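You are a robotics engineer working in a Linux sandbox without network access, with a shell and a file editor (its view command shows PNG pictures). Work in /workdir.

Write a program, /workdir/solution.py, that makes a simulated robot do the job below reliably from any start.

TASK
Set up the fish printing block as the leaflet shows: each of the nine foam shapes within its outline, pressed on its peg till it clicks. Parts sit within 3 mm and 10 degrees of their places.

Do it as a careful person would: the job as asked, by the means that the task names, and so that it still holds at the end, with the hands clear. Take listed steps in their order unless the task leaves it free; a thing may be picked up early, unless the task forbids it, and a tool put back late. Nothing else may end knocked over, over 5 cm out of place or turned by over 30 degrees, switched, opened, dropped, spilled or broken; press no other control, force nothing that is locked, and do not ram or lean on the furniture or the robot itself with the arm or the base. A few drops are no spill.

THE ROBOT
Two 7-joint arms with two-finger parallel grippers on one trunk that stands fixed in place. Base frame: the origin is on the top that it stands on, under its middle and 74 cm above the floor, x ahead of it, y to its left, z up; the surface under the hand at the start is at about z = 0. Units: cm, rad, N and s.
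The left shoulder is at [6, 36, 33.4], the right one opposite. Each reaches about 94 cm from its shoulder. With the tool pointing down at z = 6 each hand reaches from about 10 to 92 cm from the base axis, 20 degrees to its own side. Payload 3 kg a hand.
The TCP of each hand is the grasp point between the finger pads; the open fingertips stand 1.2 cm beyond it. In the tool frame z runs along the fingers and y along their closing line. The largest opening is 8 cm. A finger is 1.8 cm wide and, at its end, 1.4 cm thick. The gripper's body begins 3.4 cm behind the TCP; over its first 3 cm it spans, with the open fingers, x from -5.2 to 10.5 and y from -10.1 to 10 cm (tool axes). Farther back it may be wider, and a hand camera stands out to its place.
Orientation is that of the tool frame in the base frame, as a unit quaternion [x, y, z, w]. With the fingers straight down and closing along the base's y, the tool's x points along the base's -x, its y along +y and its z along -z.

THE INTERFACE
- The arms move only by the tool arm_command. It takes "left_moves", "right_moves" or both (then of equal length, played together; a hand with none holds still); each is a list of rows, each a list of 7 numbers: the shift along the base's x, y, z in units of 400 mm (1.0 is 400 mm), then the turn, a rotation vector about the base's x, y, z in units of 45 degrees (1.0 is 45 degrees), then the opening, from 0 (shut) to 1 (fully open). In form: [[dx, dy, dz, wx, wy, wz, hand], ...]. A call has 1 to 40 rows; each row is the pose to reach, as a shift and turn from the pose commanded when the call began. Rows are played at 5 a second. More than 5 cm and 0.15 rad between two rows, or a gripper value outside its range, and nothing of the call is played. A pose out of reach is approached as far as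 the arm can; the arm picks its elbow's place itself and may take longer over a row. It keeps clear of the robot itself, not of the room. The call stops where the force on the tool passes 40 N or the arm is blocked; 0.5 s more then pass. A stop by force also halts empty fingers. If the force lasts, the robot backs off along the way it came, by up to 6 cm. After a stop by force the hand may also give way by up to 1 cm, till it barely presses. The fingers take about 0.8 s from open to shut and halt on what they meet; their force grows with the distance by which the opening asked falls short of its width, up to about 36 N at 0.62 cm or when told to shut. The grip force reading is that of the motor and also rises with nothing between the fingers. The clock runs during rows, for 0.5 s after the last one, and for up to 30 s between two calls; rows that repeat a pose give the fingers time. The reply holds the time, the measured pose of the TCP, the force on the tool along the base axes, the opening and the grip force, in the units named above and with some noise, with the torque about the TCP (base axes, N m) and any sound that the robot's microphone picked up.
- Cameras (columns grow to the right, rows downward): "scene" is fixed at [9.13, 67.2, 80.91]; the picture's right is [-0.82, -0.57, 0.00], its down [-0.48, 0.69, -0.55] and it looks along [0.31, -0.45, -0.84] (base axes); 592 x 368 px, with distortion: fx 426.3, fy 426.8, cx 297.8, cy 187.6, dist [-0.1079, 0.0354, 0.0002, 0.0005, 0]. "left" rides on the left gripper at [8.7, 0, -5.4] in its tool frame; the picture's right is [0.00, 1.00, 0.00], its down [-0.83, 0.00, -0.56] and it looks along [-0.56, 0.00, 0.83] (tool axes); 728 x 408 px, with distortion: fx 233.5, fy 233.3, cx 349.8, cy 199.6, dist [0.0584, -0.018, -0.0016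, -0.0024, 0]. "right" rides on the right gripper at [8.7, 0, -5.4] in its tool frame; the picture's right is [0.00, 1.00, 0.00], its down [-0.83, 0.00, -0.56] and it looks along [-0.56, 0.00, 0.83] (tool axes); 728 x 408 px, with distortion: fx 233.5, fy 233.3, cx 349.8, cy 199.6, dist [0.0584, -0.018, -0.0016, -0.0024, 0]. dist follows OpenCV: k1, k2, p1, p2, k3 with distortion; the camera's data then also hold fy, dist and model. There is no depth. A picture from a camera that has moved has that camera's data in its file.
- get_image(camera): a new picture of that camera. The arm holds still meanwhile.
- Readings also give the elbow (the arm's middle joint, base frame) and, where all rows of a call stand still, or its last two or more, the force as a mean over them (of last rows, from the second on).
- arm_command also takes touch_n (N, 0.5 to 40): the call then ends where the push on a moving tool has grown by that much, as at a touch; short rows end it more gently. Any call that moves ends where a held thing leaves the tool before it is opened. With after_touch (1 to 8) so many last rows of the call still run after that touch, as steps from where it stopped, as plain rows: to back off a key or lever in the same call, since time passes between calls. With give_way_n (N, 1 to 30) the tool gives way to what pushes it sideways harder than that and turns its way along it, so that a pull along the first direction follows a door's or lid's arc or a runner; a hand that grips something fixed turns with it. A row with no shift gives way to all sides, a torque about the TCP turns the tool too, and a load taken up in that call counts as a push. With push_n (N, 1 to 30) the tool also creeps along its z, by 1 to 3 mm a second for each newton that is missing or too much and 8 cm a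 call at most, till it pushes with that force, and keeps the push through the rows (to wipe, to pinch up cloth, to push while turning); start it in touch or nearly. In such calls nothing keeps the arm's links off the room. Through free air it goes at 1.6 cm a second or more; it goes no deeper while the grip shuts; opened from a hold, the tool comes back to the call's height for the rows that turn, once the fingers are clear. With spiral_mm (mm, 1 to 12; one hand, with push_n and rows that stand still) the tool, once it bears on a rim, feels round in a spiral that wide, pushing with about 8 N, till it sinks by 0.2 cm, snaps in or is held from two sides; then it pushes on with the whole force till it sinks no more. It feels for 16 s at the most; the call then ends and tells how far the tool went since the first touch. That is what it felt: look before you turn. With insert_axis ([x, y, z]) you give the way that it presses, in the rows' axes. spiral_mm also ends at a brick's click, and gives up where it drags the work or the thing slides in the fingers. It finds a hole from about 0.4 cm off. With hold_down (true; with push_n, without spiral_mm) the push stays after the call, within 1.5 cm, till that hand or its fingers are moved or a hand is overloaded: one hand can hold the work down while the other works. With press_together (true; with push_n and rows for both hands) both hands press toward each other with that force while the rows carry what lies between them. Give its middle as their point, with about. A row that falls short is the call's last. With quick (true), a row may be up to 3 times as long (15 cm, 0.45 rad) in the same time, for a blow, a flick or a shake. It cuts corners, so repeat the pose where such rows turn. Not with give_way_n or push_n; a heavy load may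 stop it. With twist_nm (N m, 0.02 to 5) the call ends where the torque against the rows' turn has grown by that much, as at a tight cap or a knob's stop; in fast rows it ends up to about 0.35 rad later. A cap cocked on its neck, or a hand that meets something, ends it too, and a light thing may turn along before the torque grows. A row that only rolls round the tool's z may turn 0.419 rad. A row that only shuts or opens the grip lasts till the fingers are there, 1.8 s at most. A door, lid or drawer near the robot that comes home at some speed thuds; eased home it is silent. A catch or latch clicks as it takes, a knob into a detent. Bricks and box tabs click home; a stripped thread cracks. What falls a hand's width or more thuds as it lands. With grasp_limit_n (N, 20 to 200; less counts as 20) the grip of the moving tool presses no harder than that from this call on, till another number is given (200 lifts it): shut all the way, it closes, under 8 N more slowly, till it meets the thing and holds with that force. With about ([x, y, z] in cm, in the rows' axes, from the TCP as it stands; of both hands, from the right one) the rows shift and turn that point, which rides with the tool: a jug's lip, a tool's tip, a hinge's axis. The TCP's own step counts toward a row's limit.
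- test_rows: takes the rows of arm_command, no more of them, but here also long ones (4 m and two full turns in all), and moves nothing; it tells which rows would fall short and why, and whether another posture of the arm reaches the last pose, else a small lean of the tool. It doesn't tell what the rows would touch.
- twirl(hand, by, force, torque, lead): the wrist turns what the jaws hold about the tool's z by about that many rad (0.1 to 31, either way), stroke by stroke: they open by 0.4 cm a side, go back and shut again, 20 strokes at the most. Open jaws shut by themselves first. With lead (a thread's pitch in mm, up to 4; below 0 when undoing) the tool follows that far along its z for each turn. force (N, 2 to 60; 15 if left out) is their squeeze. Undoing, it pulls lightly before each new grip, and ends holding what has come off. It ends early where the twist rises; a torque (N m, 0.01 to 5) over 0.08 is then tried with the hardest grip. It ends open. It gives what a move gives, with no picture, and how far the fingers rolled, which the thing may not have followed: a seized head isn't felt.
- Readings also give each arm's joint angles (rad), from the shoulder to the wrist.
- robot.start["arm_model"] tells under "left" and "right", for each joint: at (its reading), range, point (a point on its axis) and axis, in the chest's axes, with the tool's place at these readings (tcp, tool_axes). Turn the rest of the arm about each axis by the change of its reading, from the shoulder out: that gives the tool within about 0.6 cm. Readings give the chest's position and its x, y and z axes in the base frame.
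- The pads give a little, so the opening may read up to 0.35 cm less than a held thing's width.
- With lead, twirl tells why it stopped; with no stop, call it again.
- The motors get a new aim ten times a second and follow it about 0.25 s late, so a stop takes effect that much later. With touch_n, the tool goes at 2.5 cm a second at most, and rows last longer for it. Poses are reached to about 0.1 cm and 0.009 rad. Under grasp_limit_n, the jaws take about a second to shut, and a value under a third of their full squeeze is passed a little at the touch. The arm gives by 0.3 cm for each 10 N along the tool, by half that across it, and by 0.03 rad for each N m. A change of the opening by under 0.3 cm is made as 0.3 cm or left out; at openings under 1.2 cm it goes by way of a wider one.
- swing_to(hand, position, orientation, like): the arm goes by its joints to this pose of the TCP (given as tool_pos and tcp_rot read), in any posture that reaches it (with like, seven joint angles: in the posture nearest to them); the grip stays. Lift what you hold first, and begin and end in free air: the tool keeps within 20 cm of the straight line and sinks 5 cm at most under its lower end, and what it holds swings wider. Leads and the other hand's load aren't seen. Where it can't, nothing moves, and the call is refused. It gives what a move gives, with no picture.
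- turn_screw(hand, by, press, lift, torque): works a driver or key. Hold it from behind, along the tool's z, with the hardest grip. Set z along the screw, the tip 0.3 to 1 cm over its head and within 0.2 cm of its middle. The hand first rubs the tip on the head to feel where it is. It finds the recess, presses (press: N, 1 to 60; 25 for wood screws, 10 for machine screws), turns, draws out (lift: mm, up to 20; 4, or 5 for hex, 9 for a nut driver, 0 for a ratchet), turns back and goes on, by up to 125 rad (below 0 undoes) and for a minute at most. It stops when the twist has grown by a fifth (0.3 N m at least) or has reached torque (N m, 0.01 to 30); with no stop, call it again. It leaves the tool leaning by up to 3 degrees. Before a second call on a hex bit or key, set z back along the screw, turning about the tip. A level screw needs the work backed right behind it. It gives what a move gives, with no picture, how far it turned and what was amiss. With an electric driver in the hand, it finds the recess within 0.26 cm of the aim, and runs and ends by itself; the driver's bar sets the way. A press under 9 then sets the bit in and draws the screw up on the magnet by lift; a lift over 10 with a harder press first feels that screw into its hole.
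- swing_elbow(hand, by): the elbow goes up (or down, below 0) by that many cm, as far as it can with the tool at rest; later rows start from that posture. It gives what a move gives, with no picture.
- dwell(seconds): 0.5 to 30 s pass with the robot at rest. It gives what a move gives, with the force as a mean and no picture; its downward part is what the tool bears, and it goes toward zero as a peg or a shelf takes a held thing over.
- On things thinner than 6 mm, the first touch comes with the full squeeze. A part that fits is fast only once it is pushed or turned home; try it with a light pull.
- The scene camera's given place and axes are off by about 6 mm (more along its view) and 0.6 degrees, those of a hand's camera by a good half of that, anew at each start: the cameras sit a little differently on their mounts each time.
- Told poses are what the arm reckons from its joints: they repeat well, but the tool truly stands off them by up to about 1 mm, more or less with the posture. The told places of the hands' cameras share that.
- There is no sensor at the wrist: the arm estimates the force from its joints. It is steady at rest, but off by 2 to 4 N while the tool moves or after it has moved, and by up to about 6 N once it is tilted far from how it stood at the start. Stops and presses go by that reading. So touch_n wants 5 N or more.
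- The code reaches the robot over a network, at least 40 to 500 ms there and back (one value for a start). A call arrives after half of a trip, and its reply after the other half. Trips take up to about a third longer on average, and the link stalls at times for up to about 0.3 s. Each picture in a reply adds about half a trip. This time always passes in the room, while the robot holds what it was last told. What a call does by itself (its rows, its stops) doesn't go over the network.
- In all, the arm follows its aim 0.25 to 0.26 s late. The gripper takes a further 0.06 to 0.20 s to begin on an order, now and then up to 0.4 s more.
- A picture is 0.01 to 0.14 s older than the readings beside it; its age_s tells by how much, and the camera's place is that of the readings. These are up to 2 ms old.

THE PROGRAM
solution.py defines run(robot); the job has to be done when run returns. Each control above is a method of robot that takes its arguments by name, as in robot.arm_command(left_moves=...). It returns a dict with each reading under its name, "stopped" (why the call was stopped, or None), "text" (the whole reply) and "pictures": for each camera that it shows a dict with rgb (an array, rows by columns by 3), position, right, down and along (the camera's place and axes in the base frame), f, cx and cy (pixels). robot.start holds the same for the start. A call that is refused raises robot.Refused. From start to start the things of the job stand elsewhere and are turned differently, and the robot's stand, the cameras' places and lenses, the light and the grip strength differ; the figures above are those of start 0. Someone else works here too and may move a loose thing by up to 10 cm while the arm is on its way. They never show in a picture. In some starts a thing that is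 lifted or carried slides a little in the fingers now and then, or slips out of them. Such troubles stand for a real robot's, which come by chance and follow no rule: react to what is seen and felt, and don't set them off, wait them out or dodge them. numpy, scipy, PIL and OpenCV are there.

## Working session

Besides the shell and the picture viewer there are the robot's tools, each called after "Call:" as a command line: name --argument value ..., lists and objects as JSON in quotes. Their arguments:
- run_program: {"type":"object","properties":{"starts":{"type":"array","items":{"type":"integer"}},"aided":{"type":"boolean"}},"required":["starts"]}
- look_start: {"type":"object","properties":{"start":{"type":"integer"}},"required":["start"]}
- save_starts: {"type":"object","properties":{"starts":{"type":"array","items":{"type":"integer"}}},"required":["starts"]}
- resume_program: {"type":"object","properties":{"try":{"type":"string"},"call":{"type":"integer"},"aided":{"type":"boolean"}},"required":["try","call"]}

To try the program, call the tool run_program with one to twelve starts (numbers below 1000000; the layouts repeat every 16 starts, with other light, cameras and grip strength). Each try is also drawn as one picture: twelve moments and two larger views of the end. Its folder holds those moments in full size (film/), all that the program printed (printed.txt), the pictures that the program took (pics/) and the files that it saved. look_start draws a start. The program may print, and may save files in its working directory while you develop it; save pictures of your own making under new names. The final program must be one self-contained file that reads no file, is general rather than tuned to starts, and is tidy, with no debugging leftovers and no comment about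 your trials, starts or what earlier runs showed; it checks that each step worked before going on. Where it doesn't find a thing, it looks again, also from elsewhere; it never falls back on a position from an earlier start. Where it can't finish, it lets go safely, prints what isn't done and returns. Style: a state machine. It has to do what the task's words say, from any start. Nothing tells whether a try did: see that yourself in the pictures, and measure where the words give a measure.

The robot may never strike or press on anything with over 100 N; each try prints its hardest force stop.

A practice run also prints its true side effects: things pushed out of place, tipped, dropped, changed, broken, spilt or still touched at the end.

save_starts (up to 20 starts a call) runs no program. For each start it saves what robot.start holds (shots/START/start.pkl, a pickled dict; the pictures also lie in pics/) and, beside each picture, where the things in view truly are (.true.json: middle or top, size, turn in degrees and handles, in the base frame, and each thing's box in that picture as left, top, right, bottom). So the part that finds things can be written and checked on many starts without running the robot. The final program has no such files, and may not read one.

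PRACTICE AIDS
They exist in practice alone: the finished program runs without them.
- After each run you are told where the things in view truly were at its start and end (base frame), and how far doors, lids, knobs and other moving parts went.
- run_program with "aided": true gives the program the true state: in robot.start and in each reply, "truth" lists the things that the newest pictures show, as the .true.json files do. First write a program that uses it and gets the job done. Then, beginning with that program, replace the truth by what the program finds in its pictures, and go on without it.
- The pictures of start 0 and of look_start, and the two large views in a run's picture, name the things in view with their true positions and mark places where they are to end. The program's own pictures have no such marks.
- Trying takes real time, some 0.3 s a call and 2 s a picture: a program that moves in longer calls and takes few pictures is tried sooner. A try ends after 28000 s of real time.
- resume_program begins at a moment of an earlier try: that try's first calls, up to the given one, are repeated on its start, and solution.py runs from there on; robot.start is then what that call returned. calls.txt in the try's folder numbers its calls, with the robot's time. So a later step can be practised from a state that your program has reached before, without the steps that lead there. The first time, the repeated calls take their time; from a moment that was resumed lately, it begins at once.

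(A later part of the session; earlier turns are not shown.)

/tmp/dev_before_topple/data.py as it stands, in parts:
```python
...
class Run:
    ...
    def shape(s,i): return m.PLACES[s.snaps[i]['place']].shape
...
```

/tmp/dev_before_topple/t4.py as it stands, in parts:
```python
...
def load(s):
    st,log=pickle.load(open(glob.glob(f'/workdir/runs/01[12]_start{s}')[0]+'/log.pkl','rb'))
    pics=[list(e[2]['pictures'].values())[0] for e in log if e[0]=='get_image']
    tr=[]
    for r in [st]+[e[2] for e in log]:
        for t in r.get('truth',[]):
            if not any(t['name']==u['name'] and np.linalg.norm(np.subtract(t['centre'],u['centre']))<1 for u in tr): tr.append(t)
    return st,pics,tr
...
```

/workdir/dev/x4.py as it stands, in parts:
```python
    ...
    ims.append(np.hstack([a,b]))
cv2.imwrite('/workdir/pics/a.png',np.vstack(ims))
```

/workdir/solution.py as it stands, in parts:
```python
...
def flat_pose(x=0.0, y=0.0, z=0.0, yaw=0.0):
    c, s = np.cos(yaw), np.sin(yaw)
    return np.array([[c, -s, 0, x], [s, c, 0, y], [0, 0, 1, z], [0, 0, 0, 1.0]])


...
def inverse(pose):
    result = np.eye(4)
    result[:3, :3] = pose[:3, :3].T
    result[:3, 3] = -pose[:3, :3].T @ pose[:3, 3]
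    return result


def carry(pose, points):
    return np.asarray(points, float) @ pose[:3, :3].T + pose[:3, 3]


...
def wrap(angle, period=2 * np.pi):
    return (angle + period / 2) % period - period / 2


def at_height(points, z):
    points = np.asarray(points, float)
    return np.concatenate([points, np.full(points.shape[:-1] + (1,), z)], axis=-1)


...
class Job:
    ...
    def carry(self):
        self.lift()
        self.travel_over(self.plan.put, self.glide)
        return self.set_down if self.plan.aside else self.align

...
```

```bash
cd /workdir && ls runs/030_start100 && cat > dev/z1.py <<'E'
import numpy as np, sys
sys.path.insert(0,'/workdir')
import solution as S
D={
100:"26.0 -2.2 -121|29.4 3.5 -121|27.6 0.4 -122|26.0 -2.2 58|24.1 -5.3 -121|21.8 -9.2 -121|29.8 -4.9 -121|21.9 -0.1 -121|35.0 1.5 0|34.3 5.6 0",
101:"25.4 9.5 34|19.9 5.8 36|22.9 7.8 34|25.4 9.5 -143|28.4 11.6 33|32.2 14.2 35|23.1 13.6 -146|28.3 6.0 34|14.6 5.9 0|15.7 9.9 0",
102:"31.3 -2.5 -81|30.2 4.1 -81|30.8 0.5 -83|31.3 -2.5 99|31.9 -6.1 -81|32.6 -10.6 -81|36.0 -2.1 -81|26.8 -3.6 99|35.8 6.1 0|32.6 8.9 0",
103:"27.9 2.0 -175|34.6 2.7 -175|31.0 2.3 -174|27.9 2.0 5|24.3 1.7 -175|19.8 1.3 -175|28.0 -2.7 -175|27.1 6.6 5|39.2 0.0 0|36.3 -3.0 0",
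104:"34.5 -7.0 -97|35.3 -0.4 -96|34.9 -4.0 -97|34.5 -7.0 -97|34.1 -10.7 -97|33.6 -15.2 -97|39.1 -8.0 -97|29.9 -6.9 -97|41.2 0.0 0|38.9 3.5 0",
105:"26.4 -13.1 -13|19.9 -11.6 -13|23.4 -12.4 -14|26.4 -13.1 -13|29.9 -14.0 -13|34.4 -15.0 -13|27.9 -8.7 167|25.7 -17.7 167|16.4 -7.6 0|20.1 -5.7 0",
106:"34.2 -5.9 -26|28.3 -3.0 -26|31.5 -4.6 -26|34.2 -5.9 154|37.5 -7.5 -26|41.6 -9.5 -27|36.7 -1.9 154|32.6 -10.2 -26|25.7 1.7 0|29.8 2.7 0",
107:"39.5 -10.4 -89|39.4 -3.7 -89|39.5 -7.3 -88|39.5 -10.4 -89|39.6 -14.0 -89|39.7 -18.6 -89|44.2 -10.7 91|34.9 -10.9 -88|45.2 -2.5 0|42.4 0.7 0",
108:"29.8 -4.5 135|34.5 -9.3 134|32.0 -6.7 133|29.8 -4.5 -45|27.3 -2.0 135|24.1 1.3 135|26.2 -7.6 134|32.8 -1.0 135|31.2 -14.2 0|35.4 -14.5 0",
109:"26.7 3.6 -127|30.7 8.8 -128|28.5 6.0 -127|26.7 3.6 -127|24.5 0.7 -127|21.7 -2.9 -128|30.2 0.4 -127|22.8 6.0 -127|35.8 10.4 0|36.0 6.2 0",
110:"39.9 9.9 179|46.6 9.7 179|43.0 9.8 179|39.9 9.9 -179|36.3 10.0 178|31.7 10.1 178|39.4 5.2 179|39.6 14.5 -1|50.8 6.5 0|47.6 3.9 0",
111:"22.2 -8.8 62|19.1 -14.6 62|20.7 -11.5 62|22.2 -8.8 62|23.8 -5.5 62|26.0 -1.5 63|18.2 -6.2 -118|26.4 -10.5 63|14.3 -17.1 0|13.4 -13.0 0",
}
P=S.PLACES; order=[P[0],P[2],P[3],P[4],P[1],P[6],P[5]]
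for k,v in D.items():
    r=np.array([[float(x) for x in s.split()] for s in v.split('|')])
    B=S.inverse(S.flat_pose(r[0,0],r[0,1],0,np.radians(r[0,2])))
    loc=S.carry(B,S.at_height(r[1:,:2],0))[:,:2]
    e=[];a=[]
    for p,l,y in zip(order,loc,r[1:,2]):
        m=(p.outline.min(0)+p.outline.max(0))/2
        e.append(np.linalg.norm(l-m)); a.append(abs(np.degrees(S.wrap(np.radians(y-r[0,2]),p.shape.period))))
    for p in P[7:]: e.append(np.linalg.norm(loc[7:]-p.peg,axis=1).min())
    print(k,'worst mm %.1f'%(10*max(e)),'worst deg %.0f'%max(a))
E
python dev/z1.py; for s in 102 104 106 107 103; do echo "== $s"; cat runs/030_start$s/printed.txt; done; cat dev/v6.py | head -30
```

```text
calls.txt
film
film.png
pics
printed.txt
solution.py
100 worst mm 0.9 worst deg 1
101 worst mm 1.1 worst deg 3
102 worst mm 0.7 worst deg 2
103 worst mm 1.6 worst deg 1
104 worst mm 1.2 worst deg 1
105 worst mm 1.0 worst deg 1
106 worst mm 0.9 worst deg 1
107 worst mm 0.7 worst deg 1
108 worst mm 1.1 worst deg 2
109 worst mm 1.4 worst deg 1
110 worst mm 1.2 worst deg 2
111 worst mm 1.4 worst deg 1
== 102
  98.1 s  Setback in grasp: the arm fell short
 470.3 s  All nine shapes are pressed home.
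== 104
  57.9 s  Setback in grasp: the fingers shut to 0.0 cm, not 3.6
 474.1 s  All nine shapes are pressed home.
== 106
 405.6 s  Setback in grasp: the arm fell short
 452.3 s  All nine shapes are pressed home.
== 107
  52.6 s  Setback in calibrate: the block does not show where it was
 579.5 s  All nine shapes are pressed home.
== 103
 436.1 s  All nine shapes are pressed home.
from data import *
import sys
# v6.py run t0 t1
R=Run(sys.argv[1]); t0,t1=map(float,sys.argv[2:4]); t=0
for i,(n,k,r) in enumerate(R.log):
    if not isinstance(r,str): t=r.get('t',t)
    if not t0<=t<=t1: continue
    if isinstance(r,str): print(i,'REFUSED',np.round(k.get('position',0),1),np.round(k.get('like',0),2)); continue
    if n=='get_image': print(i,'pic',R.snaps[i]['state']); continue
    h=k.get('hand') or ('left' if 'left_moves' in k else 'right')
    rows=k.get(h+'_moves',[])
    print(i,n[:5],h[0],len(rows),r['t'],'ask',(np.array(rows[-1][:3])*40).round(1) if rows else np.round(k['like'],2),r[h+'_tool_pos'],'F',r[h+'_ft_force'],'op',r[h+'_opening'],'q',np.array(r[h+'_joint angles']), (r['stopped'] or '')[:90], r.get('heard','') or '', [l for l in r['text'].split('\n') if 'short' in l or 'reach' in l][:1])
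```

View /workdir/runs/030_start107/film.png

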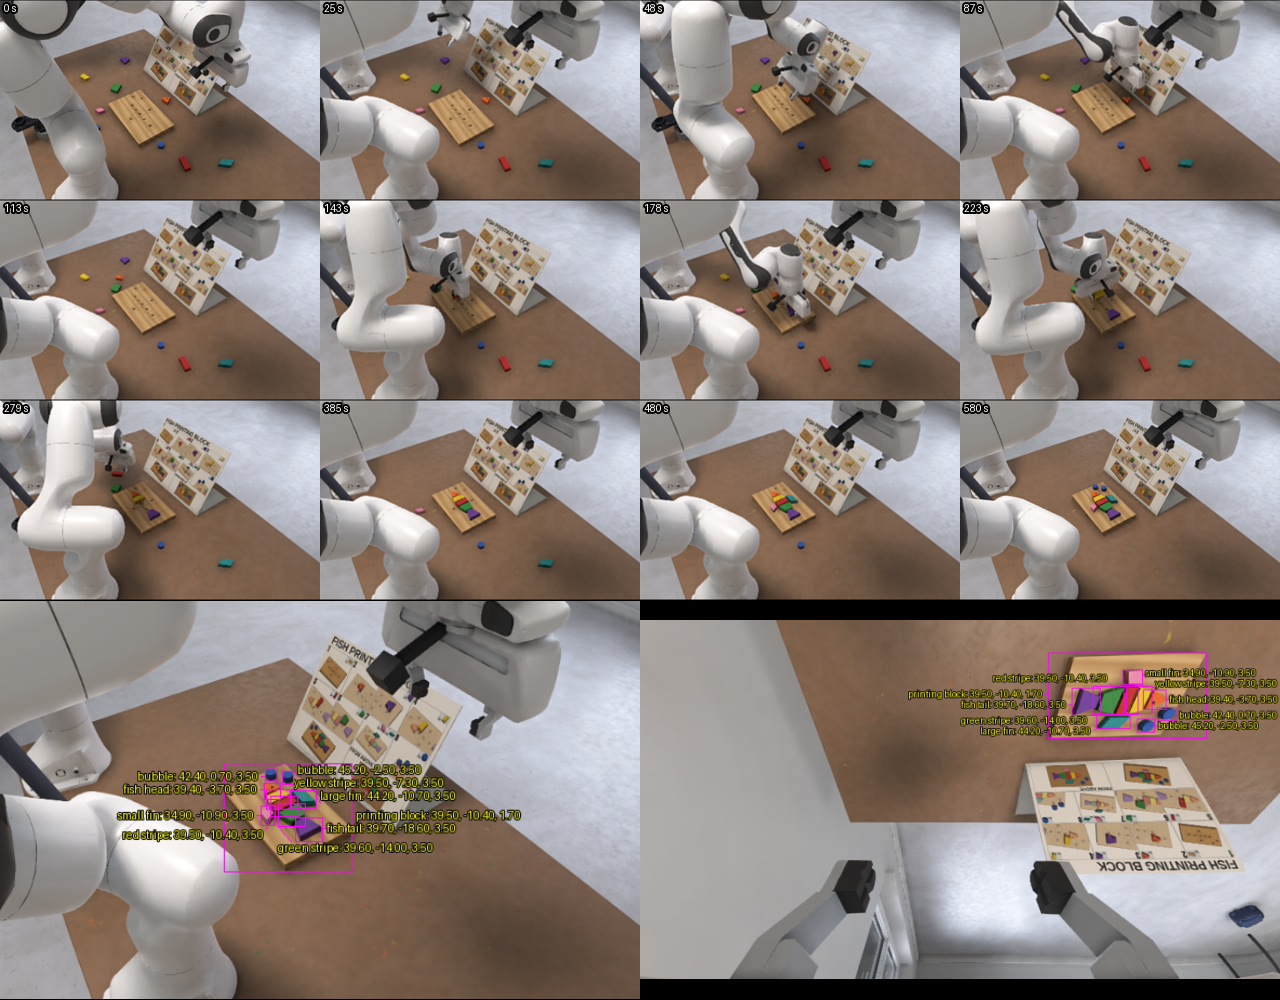

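```bash
cd /workdir && f=runs/030_start107/calls.txt; wc $f; sed -n 1,6p $f | cut -c1-300; echo ...; sed -n 22,36p $f | cut -c1-260; ls runs/030_start107/pics | head -40 | tr '\n' ' '
```

```text
 335 1340 7575 runs/030_start107/calls.txt
1 1.1 s arm_command
2 2.6 s arm_command
3 4.7 s swing_to
4 7.5 s swing_to
5 9.9 s swing_to
6 10.2 s get_image
...
22 36.8 s get_image
23 41.8 s swing_to
24 44.7 s swing_to
25 48.1 s swing_to
26 48.4 s get_image
27 52.6 s swing_to
28 53.0 s get_image
29 56.2 s arm_command
30 57.5 s arm_command
31 60.2 s swing_to
32 60.6 s get_image
33 63.5 s swing_to
34 63.9 s get_image
35 65.5 s swing_to
36 65.8 s get_image
000_left.json 000_left.png 000_right.json 000_right.png 000_scene.json 000_scene.png 007_right.json 007_right.png 009_right.json 009_right.png 014_left.json 014_left.png 016_left.json 016_left.png 020_left.json 020_left.png 022_left.json 022_left.png 025_left.json 025_left.png 028_left.json 028_left.png 034_right.json 034_right.png 036_right.json 036_right.png 041_right.json 041_right.png 044_right.json 044_right.png 046_right.json 046_right.png 049_right.json 049_right.png 051_right.json 051_right.png 054_right.json 054_right.png 061_left.json 061_left.png 
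```

```bash
cd /workdir && for s in 102 104 106; do echo == $s; ls runs/030_start$s/pics | wc -l; done; grep -n "" runs/030_start102/calls.txt | sed -n 55,72p | cut -c1-260
```

```text
== 102
102
== 104
102
== 106
104
55:55 80.2 s arm_command
56:56 81.4 s arm_command
57:57 82.9 s arm_command
58:58 88.6 s swing_to
59:59 91.0 s swing_to
60:60 93.8 s swing_to
61:61 96.5 s swing_to
62:62 96.7 s get_image
63:63 98.1 s arm_command
64:64 100.1 s arm_command
65:65 101.4 s arm_command
66:66 101.5 s get_image
67:67 104.1 s swing_to
68:68 106.5 s swing_to
69:69 106.6 s get_image
70:70 109.4 s swing_to
71:71 109.6 s get_image
72:72 115.5 s swing_to
```

```bash
cd /workdir && cat > dev/z2.py <<'E'
import sys, glob, json, cv2, numpy as np
# z2.py start:t0:t1 ...  -> pics/a.png, one row of the pictures taken between t0 and t1
rows=[]
for spec in sys.argv[1:]:
    s,t0,t1=spec.split(':'); d=glob.glob(f'/workdir/runs/{s}')[0]
    times=[float(l.split()[1]) for l in open(d+'/calls.txt') if 'get_image' in l]
    files=sorted(f for f in glob.glob(d+'/pics/*.png') if '/000_' not in f)
    assert len(times)==len(files),(len(times),len(files))
    row=[]
    for t,f in zip(times,files):
        if float(t0)<=t<=float(t1):
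            j=json.load(open(f[:-3]+'json'))
            print(s,t,f.split('/')[-1],np.round(j['position'],1))
            im=cv2.resize(cv2.imread(f),(520,292)); cv2.putText(im,f'{s[-3:]} {t}s',(5,20),0,0.6,(0,255,255),2); row.append(im)
    row=(row+[np.zeros((292,520,3),np.uint8)]*3)[:3]
    rows.append(np.hstack(row))
cv2.imwrite('/workdir/pics/a.png',np.vstack(rows))
E
python dev/z2.py 030_start107:36:54 030_start102:96:107 030_start104:50:66 030_start106:402:414
```

```text
030_start107 36.8 028_left.png [ 27.  -15.2  15.8]
030_start107 48.4 034_right.png [ 35.5 -14.8  23.5]
030_start107 53.0 036_right.png [32.1 -8.7 18. ]
030_start102 96.7 077_right.png [25.7 24.1 13.7]
030_start102 101.5 082_right.png [25.7 24.  16.5]
030_start102 106.6 086_right.png [31.1 -2.5 40.4]
030_start104 50.1 042_right.png [ 45.5 -35.5  17. ]
030_start104 52.4 044_right.png [ 44.  -34.8  16.8]
030_start104 61.8 052_right.png [ 44.2 -34.9  19.8]
030_start104 64.4 054_right.png [34.2 -7.  40.5]
030_start106 404.5 324_left.png [ 14.4 -27.4  17.2]
030_start106 408.3 329_left.png [ 14.4 -27.4  19.9]
```

View /workdir/pics/a.png

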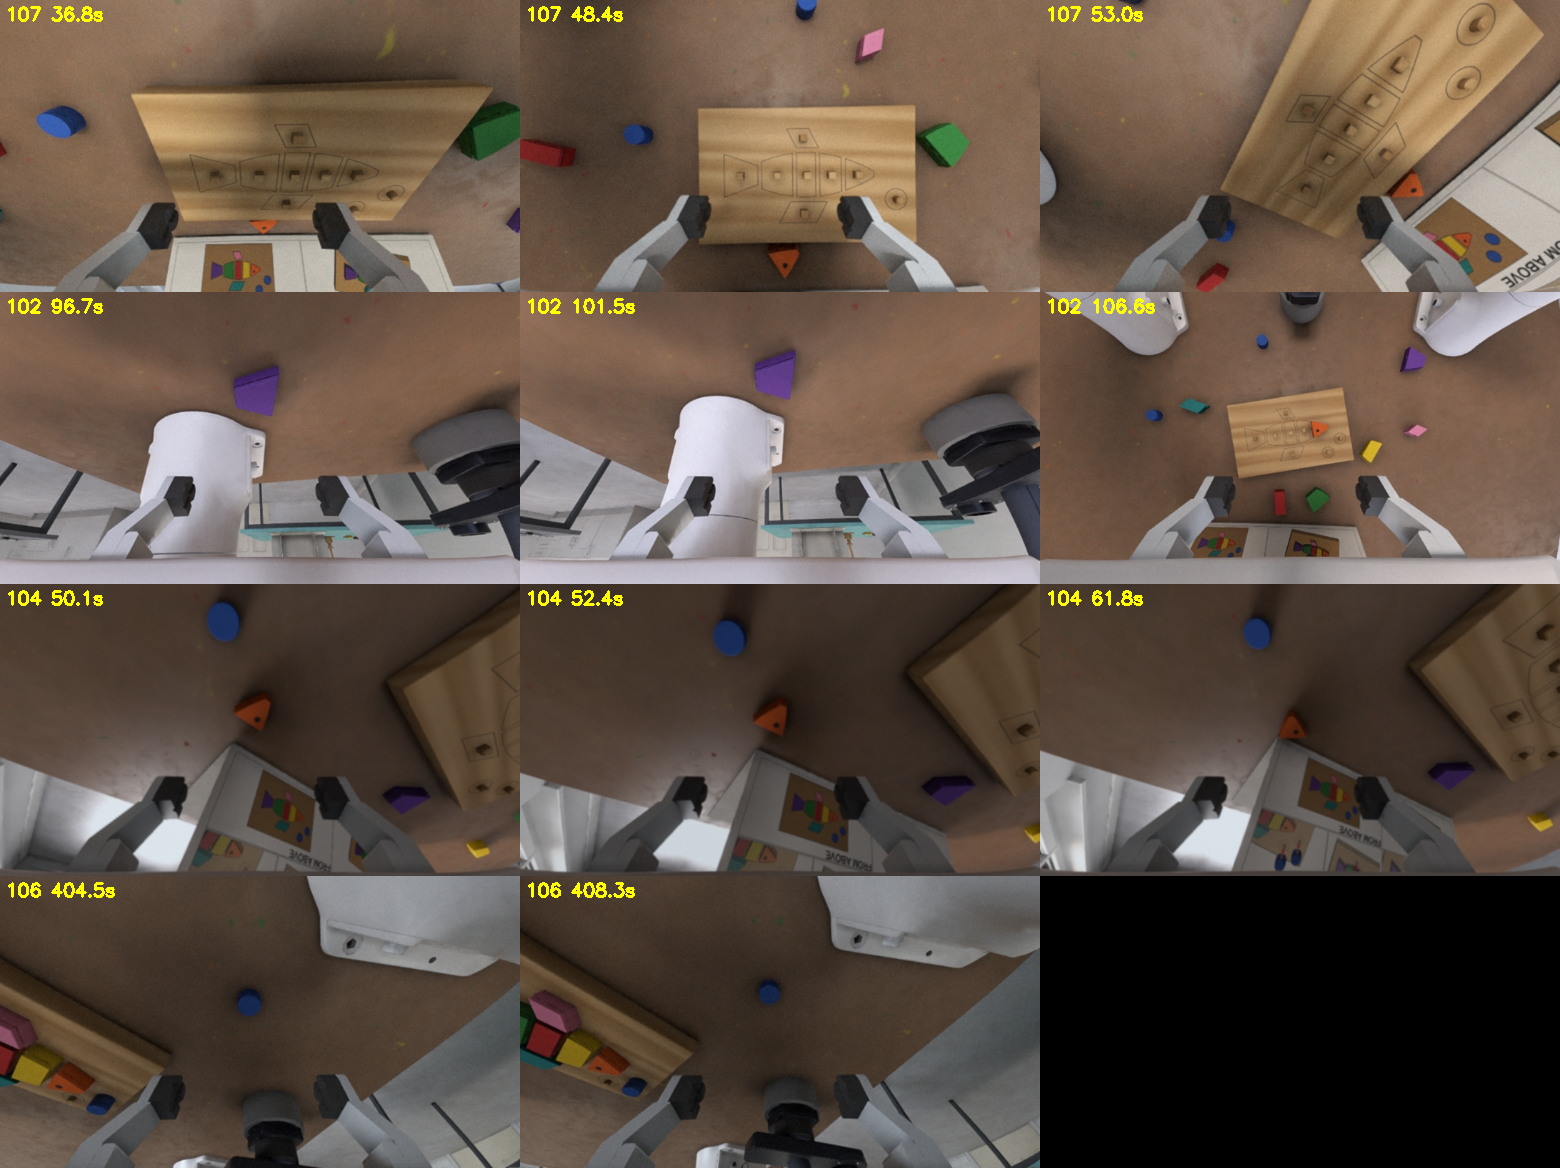

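Call:
run_program --starts '[112,113,114,115,208,209,210,211,310,314,315,317]' --aided false

```text
start 112: the program ran to its end; ended at 499 s after 318 calls; force stops 1, the hardest at 40 N; side effects: none; picture: runs/031_start112/film.png
truly, at the start (base frame, cm): printing block middle [26.5, 4.9, 1.7], turned 29.0 degrees; fish head middle [51.8, 16.2, 0.9], turned 98.0 degrees; yellow stripe middle [26.2, 23.8, 0.9], turned 170.0 degrees; green stripe middle [41.3, 25.3, 0.9], turned -54.0 degrees; fish tail middle [25.5, 45.4, 0.9], turned 56.0 degrees; large fin middle [41.2, -16.6, 0.9], turned 108.0 degrees; small fin middle [29.7, 38.9, 0.9], turned -160.0 degrees; bubble middle [47.2, -6.5, 0.9], turned -146.0 degrees; bubble middle [27.6, -20.0, 0.9], turned -107.0 degrees; printing block leaflet middle [67.7, 8.0, 13.3], turned -89.0 degrees
truly, at the end (base frame, cm): printing block middle [26.5, 4.9, 1.7], turned 29.0 degrees; fish head middle [20.7, 1.7, 3.5], turned 28.0 degrees; yellow stripe middle [23.9, 3.4, 3.5], turned 30.0 degrees; red stripe middle [26.5, 4.9, 3.5], turned 30.0 degrees; green stripe middle [29.7, 6.7, 3.5], turned 30.0 degrees; fish tail middle [33.7, 8.9, 3.5], turned 29.0 degrees; large fin middle [24.6, 9.2, 3.5], turned -150.0 degrees; small fin middle [29.1, 1.1, 3.5], turned -150.0 degrees; bubble middle [15.4, 2.2, 3.5], turned -77.0 degrees; bubble middle [16.9, 6.1, 3.5], turned -74.0 degrees
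 259.3 s  Setback in grasp: the fingers shut to 0.0 cm, not 2.5
 498.7 s  All nine shapes are pressed home.

start 113: the program ran to its end; ended at 427 s after 285 calls; force stops 0; side effects: none; picture: runs/031_start113/film.png
truly, at the start (base frame, cm): printing block middle [23.3, 0.0, 1.7], turned 94.0 degrees; fish head middle [40.9, -19.7, 0.9], turned 115.0 degrees; yellow stripe middle [46.1, 11.0, 0.9], turned 59.0 degrees; red stripe middle [37.4, -29.1, 0.9], turned -86.0 degrees; green stripe middle [37.9, 25.8, 0.9], turned -79.0 degrees; fish tail middle [18.1, 28.6, 0.9], turned 177.0 degrees; large fin middle [26.6, -36.9, 0.9], turned -93.0 degrees; small fin middle [16.5, 19.9, 0.9], turned -18.0 degrees; bubble middle [38.5, -1.8, 0.9], turned -135.0 degrees; bubble middle [36.4, -13.7, 0.9], turned -11.0 degrees; printing block leaflet middle [63.6, 0.1, 13.3], turned -84.0 degrees
truly, at the end (base frame, cm): printing block middle [23.3, 0.0, 1.7], turned 94.0 degrees; fish head middle [23.8, -6.7, 3.5], turned 94.0 degrees; yellow stripe middle [23.5, -3.1, 3.5], turned 94.0 degrees; red stripe middle [23.3, 0.0, 3.5], turned -86.0 degrees; green stripe middle [23.0, 3.6, 3.5], turned 94.0 degrees; fish tail middle [22.7, 8.1, 3.5], turned 94.0 degrees; large fin middle [18.6, 0.0, 3.5], turned -86.0 degrees; small fin middle [27.8, 0.7, 3.5], turned -85.0 degrees; bubble middle [18.1, -8.2, 3.5], turned 177.0 degrees; bubble middle [21.0, -11.2, 3.5], turned -36.0 degrees
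 426.8 s  All nine shapes are pressed home.

start 114: the program ran to its end; ended at 533 s after 293 calls; force stops 0; side effects: none; picture: runs/031_start114/film.png
truly, at the start (base frame, cm): printing block middle [38.1, 1.3, 1.7], turned -86.0 degrees; fish head middle [13.6, -13.1, 0.9], turned 134.0 degrees; yellow stripe middle [43.6, 26.0, 0.9], turned 52.0 degrees; red stripe middle [30.1, -19.9, 0.9], turned -128.0 degrees; green stripe middle [18.2, 0.5, 0.9], turned -174.0 degrees; fish tail middle [26.0, 31.8, 0.9], turned -116.0 degrees; large fin middle [45.5, -25.3, 0.9], turned -11.0 degrees; small fin middle [51.0, 35.2, 0.9], turned -49.0 degrees; bubble middle [24.5, -0.7, 0.9], turned -102.0 degrees; bubble middle [30.0, -26.5, 0.9], turned 25.0 degrees; printing block leaflet middle [66.6, 5.8, 13.3], turned -94.0 degrees
truly, at the end (base frame, cm): printing block middle [38.2, 1.3, 1.7], turned -86.0 degrees; fish head middle [37.7, 7.9, 3.5], turned -86.0 degrees; yellow stripe middle [38.0, 4.3, 3.5], turned -86.0 degrees; red stripe middle [38.2, 1.3, 3.5], turned -86.0 degrees; green stripe middle [38.4, -2.3, 3.5], turned -86.0 degrees; fish tail middle [38.7, -6.9, 3.5], turned -86.0 degrees; large fin middle [42.9, 1.2, 3.5], turned -86.0 degrees; small fin middle [33.6, 0.6, 3.5], turned -87.0 degrees; bubble middle [43.5, 9.5, 3.5], turned -48.0 degrees; bubble middle [40.5, 12.5, 3.5], turned 60.0 degrees
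 532.3 s  All nine shapes are pressed home.

start 115: the program ran to its end; ended at 363 s after 266 calls; force stops 0; side effects: none; picture: runs/031_start115/film.png
truly, at the start (base frame, cm): printing block middle [36.9, 0.6, 1.7], turned -97.0 degrees; fish head middle [39.4, -20.8, 0.9], turned -73.0 degrees; yellow stripe middle [39.2, 24.8, 0.9], turned 22.0 degrees; red stripe middle [20.9, -21.1, 0.9], turned -84.0 degrees; green stripe middle [20.2, -9.8, 0.9], turned -121.0 degrees; fish tail middle [20.8, 10.8, 0.9], turned 5.0 degrees; large fin middle [19.9, -0.8, 0.9], turned 22.0 degrees; small fin middle [47.7, 37.2, 0.9], turned -118.0 degrees; bubble middle [50.0, -18.9, 0.9], turned -151.0 degrees; bubble middle [30.1, -39.2, 0.9], turned 13.0 degrees; printing block leaflet middle [65.9, -10.2, 13.3], turned -92.0 degrees
truly, at the end (base frame, cm): printing block middle [36.9, 0.5, 1.7], turned -97.0 degrees; fish head middle [37.7, 7.1, 3.5], turned -97.0 degrees; yellow stripe middle [37.3, 3.6, 3.5], turned -96.0 degrees; red stripe middle [36.9, 0.5, 3.5], turned -97.0 degrees; green stripe middle [36.5, -3.1, 3.5], turned -97.0 degrees; fish tail middle [36.0, -7.6, 3.5], turned -96.0 degrees; large fin middle [41.6, -0.4, 3.5], turned 83.0 degrees; small fin middle [32.3, 0.7, 3.5], turned 84.0 degrees; bubble middle [41.3, 11.1, 3.5], turned -129.0 degrees; bubble middle [43.6, 7.6, 3.5], turned 56.0 degrees
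 363.4 s  All nine shapes are pressed home.

start 208: the program ran to its end; ended at 443 s after 300 calls; force stops 3, the hardest at 40 N; side effects: none; picture: runs/031_start208/film.png
truly, at the start (base frame, cm): printing block middle [26.5, 4.9, 1.7], turned 29.0 degrees; fish head middle [51.8, 16.1, 0.9], turned 98.0 degrees; yellow stripe middle [26.2, 23.8, 0.9], turned 170.0 degrees; red stripe middle [18.5, -21.8, 0.9], turned 29.0 degrees; green stripe middle [41.3, 25.3, 0.9], turned -54.0 degrees; fish tail middle [25.5, 45.4, 0.9], turned 56.0 degrees; large fin middle [41.1, -16.6, 0.9], turned 108.0 degrees; small fin middle [29.7, 38.8, 0.9], turned -160.0 degrees; bubble middle [47.2, -6.5, 0.9], turned -146.0 degrees; bubble middle [27.6, -20.0, 0.9], turned -107.0 degrees; printing block leaflet middle [67.7, 8.0, 13.3], turned -89.0 degrees
truly, at the end (base frame, cm): printing block middle [26.5, 4.9, 1.7], turned 29.0 degrees; fish head middle [20.7, 1.7, 3.5], turned 31.0 degrees; yellow stripe middle [23.9, 3.4, 3.5], turned 30.0 degrees; red stripe middle [26.5, 4.9, 3.5], turned 30.0 degrees; green stripe middle [29.7, 6.7, 3.5], turned 29.0 degrees; fish tail middle [33.7, 8.9, 3.5], turned 29.0 degrees; large fin middle [24.6, 9.2, 3.5], turned -151.0 degrees; small fin middle [29.1, 1.1, 3.5], turned -150.0 degrees; bubble middle [15.4, 2.2, 3.5], turned -77.0 degrees; bubble middle [16.9, 6.2, 3.5], turned -78.0 degrees
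 189.3 s  Setback in grasp: the fingers shut to 0.0 cm, not 5.6
 443.0 s  All nine shapes are pressed home.

start 209: the program ran to its end; ended at 463 s after 238 calls; force stops 0; side effects: none; picture: runs/031_start209/film.png
truly, at the start (base frame, cm): printing block middle [23.3, 0.0, 1.7], turned 94.0 degrees; fish head middle [40.9, -19.7, 0.9], turned 115.0 degrees; yellow stripe middle [46.1, 11.0, 0.9], turned 59.0 degrees; red stripe middle [37.4, -29.1, 0.9], turned -86.0 degrees; green stripe middle [37.9, 25.8, 0.9], turned -79.0 degrees; fish tail middle [18.1, 28.6, 0.9], turned 177.0 degrees; large fin middle [26.6, -36.9, 0.9], turned -93.0 degrees; small fin middle [16.5, 19.9, 0.9], turned -18.0 degrees; bubble middle [38.5, -1.8, 0.9], turned -135.0 degrees; bubble middle [36.4, -13.7, 0.9], turned -11.0 degrees; printing block leaflet middle [63.6, 0.1, 13.3], turned -84.0 degrees
truly, at the end (base frame, cm): printing block middle [23.3, 0.0, 1.7], turned 94.0 degrees; fish head middle [23.7, -6.7, 3.5], turned 93.0 degrees; yellow stripe middle [46.1, 11.0, 0.9], turned 59.0 degrees; red stripe middle [37.4, -29.1, 0.9], turned -86.0 degrees; green stripe middle [37.9, 25.8, 0.9], turned -79.0 degrees; fish tail middle [16.6, 36.4, 0.9], turned 171.0 degrees; large fin middle [26.6, -36.9, 0.9], turned -93.0 degrees; small fin middle [16.5, 19.9, 0.9], turned -18.0 degrees; bubble middle [38.5, -1.8, 0.9], turned -135.0 degrees; bubble middle [36.4, -13.7, 0.9], turned -11.0 degrees
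 108.9 s  Setback in grasp: the fingers shut to 0.0 cm, not 5.1
 124.1 s  Setback in choose: no way to take the tail
 142.8 s  Setback in choose: no way to take the tail
 160.9 s  Setback in choose: no way to take the tail
 179.0 s  Setback in choose: no way to take the tail
 197.3 s  Setback in choose: no way to take the tail
 215.2 s  Setback in choose: no way to take the tail
 233.3 s  Setback in choose: no way to take the tail
 251.3 s  Setback in choose: no way to take the tail
 269.5 s  Setback in choose: no way to take the tail
 288.1 s  Setback in choose: no way to take the tail
 306.7 s  Setback in choose: no way to take the tail
 325.0 s  Setback in choose: no way to take the tail
 343.1 s  Setback in choose: no way to take the tail
 361.8 s  Setback in choose: no way to take the tail
 380.2 s  Setback in choose: no way to take the tail
 398.2 s  Setback in choose: no way to take the tail
 416.0 s  Setback in choose: no way to take the tail
 434.2 s  Setback in choose: no way to take the tail
 451.9 s  Setback in choose: no way to take the tail
 462.6 s  Not done: tail, yellow stripe, red stripe, green stripe, small fin, large fin, bubble, bubble

start 210: the program ran to its end; ended at 463 s after 279 calls; force stops 0; side effects: none; picture: runs/031_start210/film.png
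truly, at the start (base frame, cm): printing block middle [38.1, 1.3, 1.7], turned -86.0 degrees; fish head middle [13.6, -13.1, 0.9], turned 134.0 degrees; yellow stripe middle [43.6, 26.0, 0.9], turned 52.0 degrees; red stripe middle [30.1, -19.9, 0.9], turned -128.0 degrees; green stripe middle [18.2, 0.5, 0.9], turned -174.0 degrees; large fin middle [45.5, -25.3, 0.9], turned -11.0 degrees; small fin middle [51.0, 35.2, 0.9], turned -49.0 degrees; bubble middle [24.5, -0.7, 0.9], turned -102.0 degrees; bubble middle [30.0, -26.5, 0.9], turned 25.0 degrees; printing block leaflet middle [66.6, 5.8, 13.3], turned -94.0 degrees
truly, at the end (base frame, cm): printing block middle [38.2, 1.3, 1.7], turned -86.0 degrees; fish head middle [37.7, 7.9, 3.5], turned -86.0 degrees; yellow stripe middle [38.0, 4.3, 3.5], turned -86.0 degrees; red stripe middle [38.2, 1.3, 3.5], turned -86.0 degrees; green stripe middle [38.4, -2.3, 3.5], turned -87.0 degrees; fish tail middle [38.8, -6.9, 3.5], turned -86.0 degrees; large fin middle [42.9, 1.2, 3.5], turned -86.0 degrees; small fin middle [33.6, 0.6, 3.5], turned 94.0 degrees; bubble middle [43.5, 9.5, 3.5], turned -28.0 degrees; bubble middle [40.5, 12.5, 3.5], turned 61.0 degrees
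 462.4 s  All nine shapes are pressed home.

start 211: the program ran to its end; ended at 365 s after 280 calls; force stops 0; side effects: none; picture: runs/031_start211/film.png
truly, at the start (base frame, cm): printing block middle [36.9, 0.6, 1.7], turned -97.0 degrees; fish head middle [39.4, -20.8, 0.9], turned -73.0 degrees; yellow stripe middle [39.2, 24.8, 0.9], turned 22.0 degrees; red stripe middle [20.9, -21.1, 0.9], turned -84.0 degrees; green stripe middle [20.2, -9.8, 0.9], turned -121.0 degrees; fish tail middle [20.8, 10.8, 0.9], turned 5.0 degrees; large fin middle [19.9, -0.8, 0.9], turned 22.0 degrees; small fin middle [47.7, 37.2, 0.9], turned -118.0 degrees; bubble middle [50.0, -18.9, 0.9], turned -151.0 degrees; bubble middle [30.1, -39.2, 0.9], turned 13.0 degrees; printing block leaflet middle [65.9, -10.3, 13.3], turned -92.0 degrees
truly, at the end (base frame, cm): printing block middle [36.9, 0.5, 1.7], turned -97.0 degrees; fish head middle [37.7, 7.1, 3.5], turned -96.0 degrees; yellow stripe middle [37.3, 3.6, 3.5], turned -97.0 degrees; red stripe middle [36.9, 0.5, 3.5], turned -97.0 degrees; green stripe middle [36.5, -3.1, 3.5], turned -97.0 degrees; fish tail middle [36.0, -7.6, 3.5], turned -96.0 degrees; large fin middle [41.6, -0.4, 3.5], turned 83.0 degrees; small fin middle [32.3, 0.7, 3.5], turned 83.0 degrees; bubble middle [41.3, 11.1, 3.5], turned -129.0 degrees; bubble middle [43.6, 7.6, 3.5], turned 56.0 degrees
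  53.7 s  Setback in grasp: the fingers shut to 0.0 cm, not 3.5
 364.5 s  All nine shapes are pressed home.

start 310: the program ran to its end; ended at 502 s after 324 calls; force stops 1, the hardest at 40 N; side effects: none; picture: runs/031_start310/film.png
truly, at the start (base frame, cm): printing block middle [31.3, -2.5, 1.7], turned -81.0 degrees; fish head middle [35.6, -21.2, 0.9], turned -1.0 degrees; yellow stripe middle [35.4, 16.6, 0.9], turned 60.0 degrees; red stripe middle [47.9, -5.0, 0.9], turned 93.0 degrees; green stripe middle [47.0, 3.8, 0.9], turned -138.0 degrees; fish tail middle [14.5, 26.5, 0.9], turned -103.0 degrees; large fin middle [25.0, -25.1, 0.9], turned -110.0 degrees; small fin middle [30.7, 27.0, 0.9], turned 130.0 degrees; bubble middle [27.3, -34.2, 0.9], turned -5.0 degrees; printing block leaflet middle [62.8, -8.0, 13.3], turned -92.0 degrees
truly, at the end (base frame, cm): printing block middle [31.5, -2.5, 1.7], turned -81.0 degrees; fish head middle [30.5, 4.1, 3.5], turned -81.0 degrees; yellow stripe middle [31.1, 0.5, 3.5], turned -81.0 degrees; red stripe middle [31.5, -2.5, 3.5], turned 99.0 degrees; green stripe middle [32.1, -6.1, 3.5], turned -81.0 degrees; fish tail middle [32.8, -10.6, 3.5], turned -82.0 degrees; large fin middle [36.2, -2.1, 3.5], turned -81.0 degrees; small fin middle [27.1, -3.6, 3.5], turned 99.0 degrees; bubble middle [36.0, 6.1, 3.5], turned -3.0 degrees; bubble middle [32.9, 8.9, 3.5], turned 13.0 degrees
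 101.9 s  Setback in grasp: the arm fell short
 502.3 s  All nine shapes are pressed home.

start 314: the program ran to its end; ended at 483 s after 333 calls; force stops 0; side effects: none; picture: runs/031_start314/film.png
truly, at the start (base frame, cm): printing block middle [34.2, -5.9, 1.7], turned -26.0 degrees; fish head middle [35.2, -31.1, 0.9], turned 166.0 degrees; yellow stripe middle [18.7, 24.9, 0.9], turned -96.0 degrees; red stripe middle [33.7, -47.3, 0.9], turned -141.0 degrees; green stripe middle [33.0, 39.2, 0.9], turned -31.0 degrees; fish tail middle [37.3, 14.5, 0.9], turned 35.0 degrees; large fin middle [22.6, -27.1, 0.9], turned 98.0 degrees; small fin middle [10.7, -6.6, 0.9], turned -44.0 degrees; bubble middle [40.9, -23.1, 0.9], turned -127.0 degrees; bubble middle [11.4, -19.5, 0.9], turned -54.0 degrees; printing block leaflet middle [62.3, -1.8, 13.3], turned -89.0 degrees
truly, at the end (base frame, cm): printing block middle [34.2, -5.9, 1.7], turned -26.0 degrees; fish head middle [28.3, -3.0, 3.5], turned -26.0 degrees; yellow stripe middle [31.5, -4.6, 3.5], turned -26.0 degrees; red stripe middle [34.2, -5.9, 3.5], turned 154.0 degrees; green stripe middle [37.5, -7.5, 3.5], turned -27.0 degrees; fish tail middle [41.6, -9.5, 3.5], turned -26.0 degrees; large fin middle [36.7, -1.9, 3.5], turned 154.0 degrees; small fin middle [32.6, -10.2, 3.5], turned -26.0 degrees; bubble middle [25.7, 1.7, 3.5], turned -114.0 degrees; bubble middle [29.8, 2.7, 3.5], turned 0.0 degrees
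  98.2 s  Setback in carry: stopped in row 3 (right hand): the held thing left the tool; the commanded pose is now the measured one
 435.2 s  Setback in grasp: the arm fell short
 482.6 s  All nine shapes are pressed home.

start 315: the program ran to its end; ended at 490 s after 311 calls; force stops 0; side effects: none; picture: runs/031_start315/film.png
truly, at the start (base frame, cm): printing block middle [35.5, -14.7, 1.7], turned -89.0 degrees; fish head middle [50.6, -12.6, 0.9], turned -56.0 degrees; yellow stripe middle [25.9, 25.1, 0.9], turned 17.0 degrees; red stripe middle [37.1, -44.1, 0.9], turned 167.0 degrees; green stripe middle [35.3, 8.0, 0.9], turned 131.0 degrees; fish tail middle [50.9, 26.9, 0.9], turned -179.0 degrees; large fin middle [49.6, -52.7, 0.9], turned -44.0 degrees; small fin middle [22.6, -1.9, 0.9], turned 174.0 degrees; bubble middle [17.4, -10.3, 0.9], turned 84.0 degrees; bubble middle [34.6, -32.4, 0.9], turned 80.0 degrees; printing block leaflet middle [65.2, -6.4, 13.3], turned -88.0 degrees
truly, at the end (base frame, cm): printing block middle [35.6, -14.7, 1.7], turned -89.0 degrees; fish head middle [35.5, -8.1, 3.5], turned -89.0 degrees; yellow stripe middle [35.5, -11.7, 3.5], turned -89.0 degrees; red stripe middle [35.6, -14.7, 3.5], turned 90.0 degrees; green stripe middle [35.6, -18.4, 3.5], turned -89.0 degrees; fish tail middle [35.7, -22.9, 3.5], turned -89.0 degrees; large fin middle [40.3, -15.1, 3.5], turned 91.0 degrees; small fin middle [31.0, -15.2, 3.5], turned -89.0 degrees; bubble middle [41.3, -6.9, 3.5], turned 134.0 degrees; bubble middle [38.5, -3.7, 3.5], turned 91.0 degrees
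 489.5 s  All nine shapes are pressed home.

start 317: the program ran to its end; ended at 491 s after 326 calls; force stops 0; side effects: none; picture: runs/031_start317/film.png
truly, at the start (base frame, cm): printing block middle [26.6, 3.6, 1.7], turned -127.0 degrees; fish head middle [46.2, -21.3, 0.9], turned 73.0 degrees; yellow stripe middle [42.1, 27.0, 0.9], turned 4.0 degrees; red stripe middle [46.5, -11.5, 0.9], turned -39.0 degrees; green stripe middle [24.7, 23.8, 0.9], turned -90.0 degrees; fish tail middle [51.8, 42.6, 0.9], turned 159.0 degrees; large fin middle [41.5, -28.9, 0.9], turned -148.0 degrees; small fin middle [38.1, 46.4, 0.9], turned -132.0 degrees; bubble middle [54.0, -32.9, 0.9], turned 139.0 degrees; bubble middle [32.1, -19.6, 0.9], turned 81.0 degrees; printing block leaflet middle [61.4, 1.7, 13.3], turned -92.0 degrees
truly, at the end (base frame, cm): printing block middle [26.7, 3.6, 1.7], turned -127.0 degrees; fish head middle [30.7, 8.9, 3.5], turned -127.0 degrees; yellow stripe middle [28.5, 6.0, 3.5], turned -127.0 degrees; red stripe middle [26.7, 3.6, 3.5], turned -128.0 degrees; green stripe middle [24.4, 0.7, 3.5], turned -128.0 degrees; fish tail middle [21.7, -2.9, 3.5], turned -128.0 degrees; large fin middle [30.1, 0.4, 3.5], turned -127.0 degrees; small fin middle [22.8, 6.1, 3.5], turned -128.0 degrees; bubble middle [35.8, 10.4, 3.5], turned 172.0 degrees; bubble middle [36.0, 6.3, 3.5], turned 94.0 degrees
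  55.5 s  Setback in grasp: the fingers shut to 0.0 cm, not 3.5
 490.5 s  All nine shapes are pressed home.
```

```bash
cd /workdir && cp solution.py dev/fallback_031.py && python dev/z2.py 031_start209:100:112 031_start209:112:126 031_start209:126:145; cat dev/x1.py; cat dev/t8.py | head -50
```

```text
031_start209 102.9 078_right.png [27.1 25.  13.9]
031_start209 113.2 085_right.png [27.2 25.1 16.4]
031_start209 119.1 089_right.png [23.2 -0.1 40.5]
031_start209 124.4 093_right.png [23.2  0.  23.5]
031_start209 132.3 097_right.png [23.2 -0.  24.4]
031_start209 137.9 100_right.png [23.2  0.  40.5]
031_start209 143.2 104_right.png [23.2  0.  23.5]
from t8 import *
rng=np.random.default_rng(int(sys.argv[1])); bad=0; N=int(sys.argv[2])
for trial in range(N):
    s=16+trial%16; link,T=world(s); k=rng.integers(1,9); pl=PLACES[k]
    for q in PLACES[:k]:
        T.loose.remove(next(p for p in T.loose if p.shape is q.shape)); T.covered.append(q)
    part=next(p for p in T.loose if p.shape is pl.shape)
    obs=T.obstacles(but=part)[-9:]; ok=False
    for _ in range(20000):
        R=flat_pose(yaw=rng.normal(0,.4)) 
        if rng.uniform()<0.3:
            R=np.eye(4); R[:3,:3]=Rotation.random(random_state=rng.integers(1e6)).as_matrix()
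        xy=np.array(pl.peg)+rng.normal(0,2.2,2)
        pose=pl.shape.settled(T.block@flat_pose(*xy,5)@R,2.6)
        poly=prism_of(carry(pose,pl.shape.corners))[0]
        if polygon_distance(BOARD,xy)<-0.5 and 0.0<min(polygon_gap(poly,o) for o,_ in obs)<0.4: ok=True; break
    if not ok: continue
    part.pose=pose; t0=time.time(); p=T.plan_for([part],pl); bad+=p is None
    d='NONE' if p is None else 'topple' if p.put is None else ('aside' if p.part is part else 'neighbour')+'(%.1f,%.1f,%.1f->%d) tip %.1f'%(p.grip.cost,lean(p.pick.tool),lean(p.put.tool),round(np.degrees(tilt_of(p.part.shape.settled(p.put.tool@inverse(p.grip.tool),0)))),p.pick.tool[2,3]-tip_depth(lean(p.pick.tool))-2.6) if p.aside else 'direct'
    if p is None or len(sys.argv)>3: print(s,pl.shape.name,(xy-pl.peg).round(1),'yaw %.0f'%np.degrees(yaw_of(inverse(T.block)@pose)),round(np.degrees(tilt_of(pose))),d,'%.0fs'%(time.time()-t0),flush=True)
print('bad',bad,'of',N)
from t4 import *
class R: pass
def world(s):
    st,pics,tr=load(s); r=R(); r.start=st; link=Link(r); arms=[Arm(link,h) for h in ('left','right')]; T=Table(arms)
    for a in arms: put(link,a,a.rest)
    L=[t for t in tr if 'leaflet' in t['name']][0]; T.leaflet=flat_pose(*L['centre'][:2],0,np.radians(L['yaw']+90))@flat_pose(-19.3/2)
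    B=[t for t in tr if t['name']=='printing block'][0]; T.block=flat_pose(*B['centre'][:2],2.6,np.radians(B['yaw']))
    T.loose=[Part(NAMES[t['name']],shape_pose(t)) for t in tr if t['name'] in NAMES]
    return link,T
def put(link,a,q):
    P=a.chain.forward(q)[0]
    link.readings[a.side+'_joint angles']=q; link.readings[a.side+'_tool_pos']=P[:3,3]; link.readings[a.side+'_tcp_rot']=Rotation.from_matrix(P[:3,:3]).as_quat()
def lean(t): return np.arctan2(-t[2,0],-t[2,2])
if __name__=='__main__':
  for s in map(int,sys.argv[1:]) if sys.argv[1:] else range(16,32):
    link,T=world(s); t0=time.time(); print('---',s,T.block[:2,3].round(),len(T.loose))
    J=Job.__new__(Job); J.table=T; J.link=link; J.arms=T.arms
    for pl in PLACES:
      for k in range(3):
        parts=[p for p in T.loose if p.shape is pl.shape]
        t1=time.time(); p=T.plan_for(parts,pl); t1=time.time()-t1
        if p is None: print('   NO PLAN',pl.shape.name,parts[0].pose[:2,3].round()); part=parts[0]; break
        a=p.arm; J.arm=a; part=p.part
        r1=T.route(a,p.pick.above); put(link,a,p.pick.joints)
        up=raised(p.pick.tool,CARRY_HEIGHT); q=a.chain.follow(p.pick.joints,up); put(link,a,q)
        T.loose.remove(part); rows=J.level_way(p.put.above,up[2,3]); r2=T.route(a,p.put.above); put(link,a,p.put.above); r3=T.route(a,a.rest); put(link,a,a.rest)
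        c=p.pick.cost+p.put.cost+p.grip.cost
        if c>2 or p.aside or None in (r1,r2,r3) or rows is None or t1>2: print('  ',pl.shape.name,part.shape.name,part.pose[:2,3].round(),a.side,'aside' if p.aside else '','c %.1f %.1f %.1f'%(p.pick.cost,p.put.cost,p.grip.cost),'%.1fs'%t1,'lean %.1f %.1f'%(lean(p.pick.tool),lean(p.put.tool)),[r and len(r) for r in (r1,r2,r3)],'glide',None if rows is None else len(rows),p.put.tool[:2,3].round())
        if not p.aside: break
        part.pose=part.shape.settled(p.put.tool@inverse(p.grip.tool),0); T.loose.append(part)
      if part in T.loose: T.loose.remove(part)
      T.covered.append(pl)
    print('   %.1fs'%(time.time()-t0))
```

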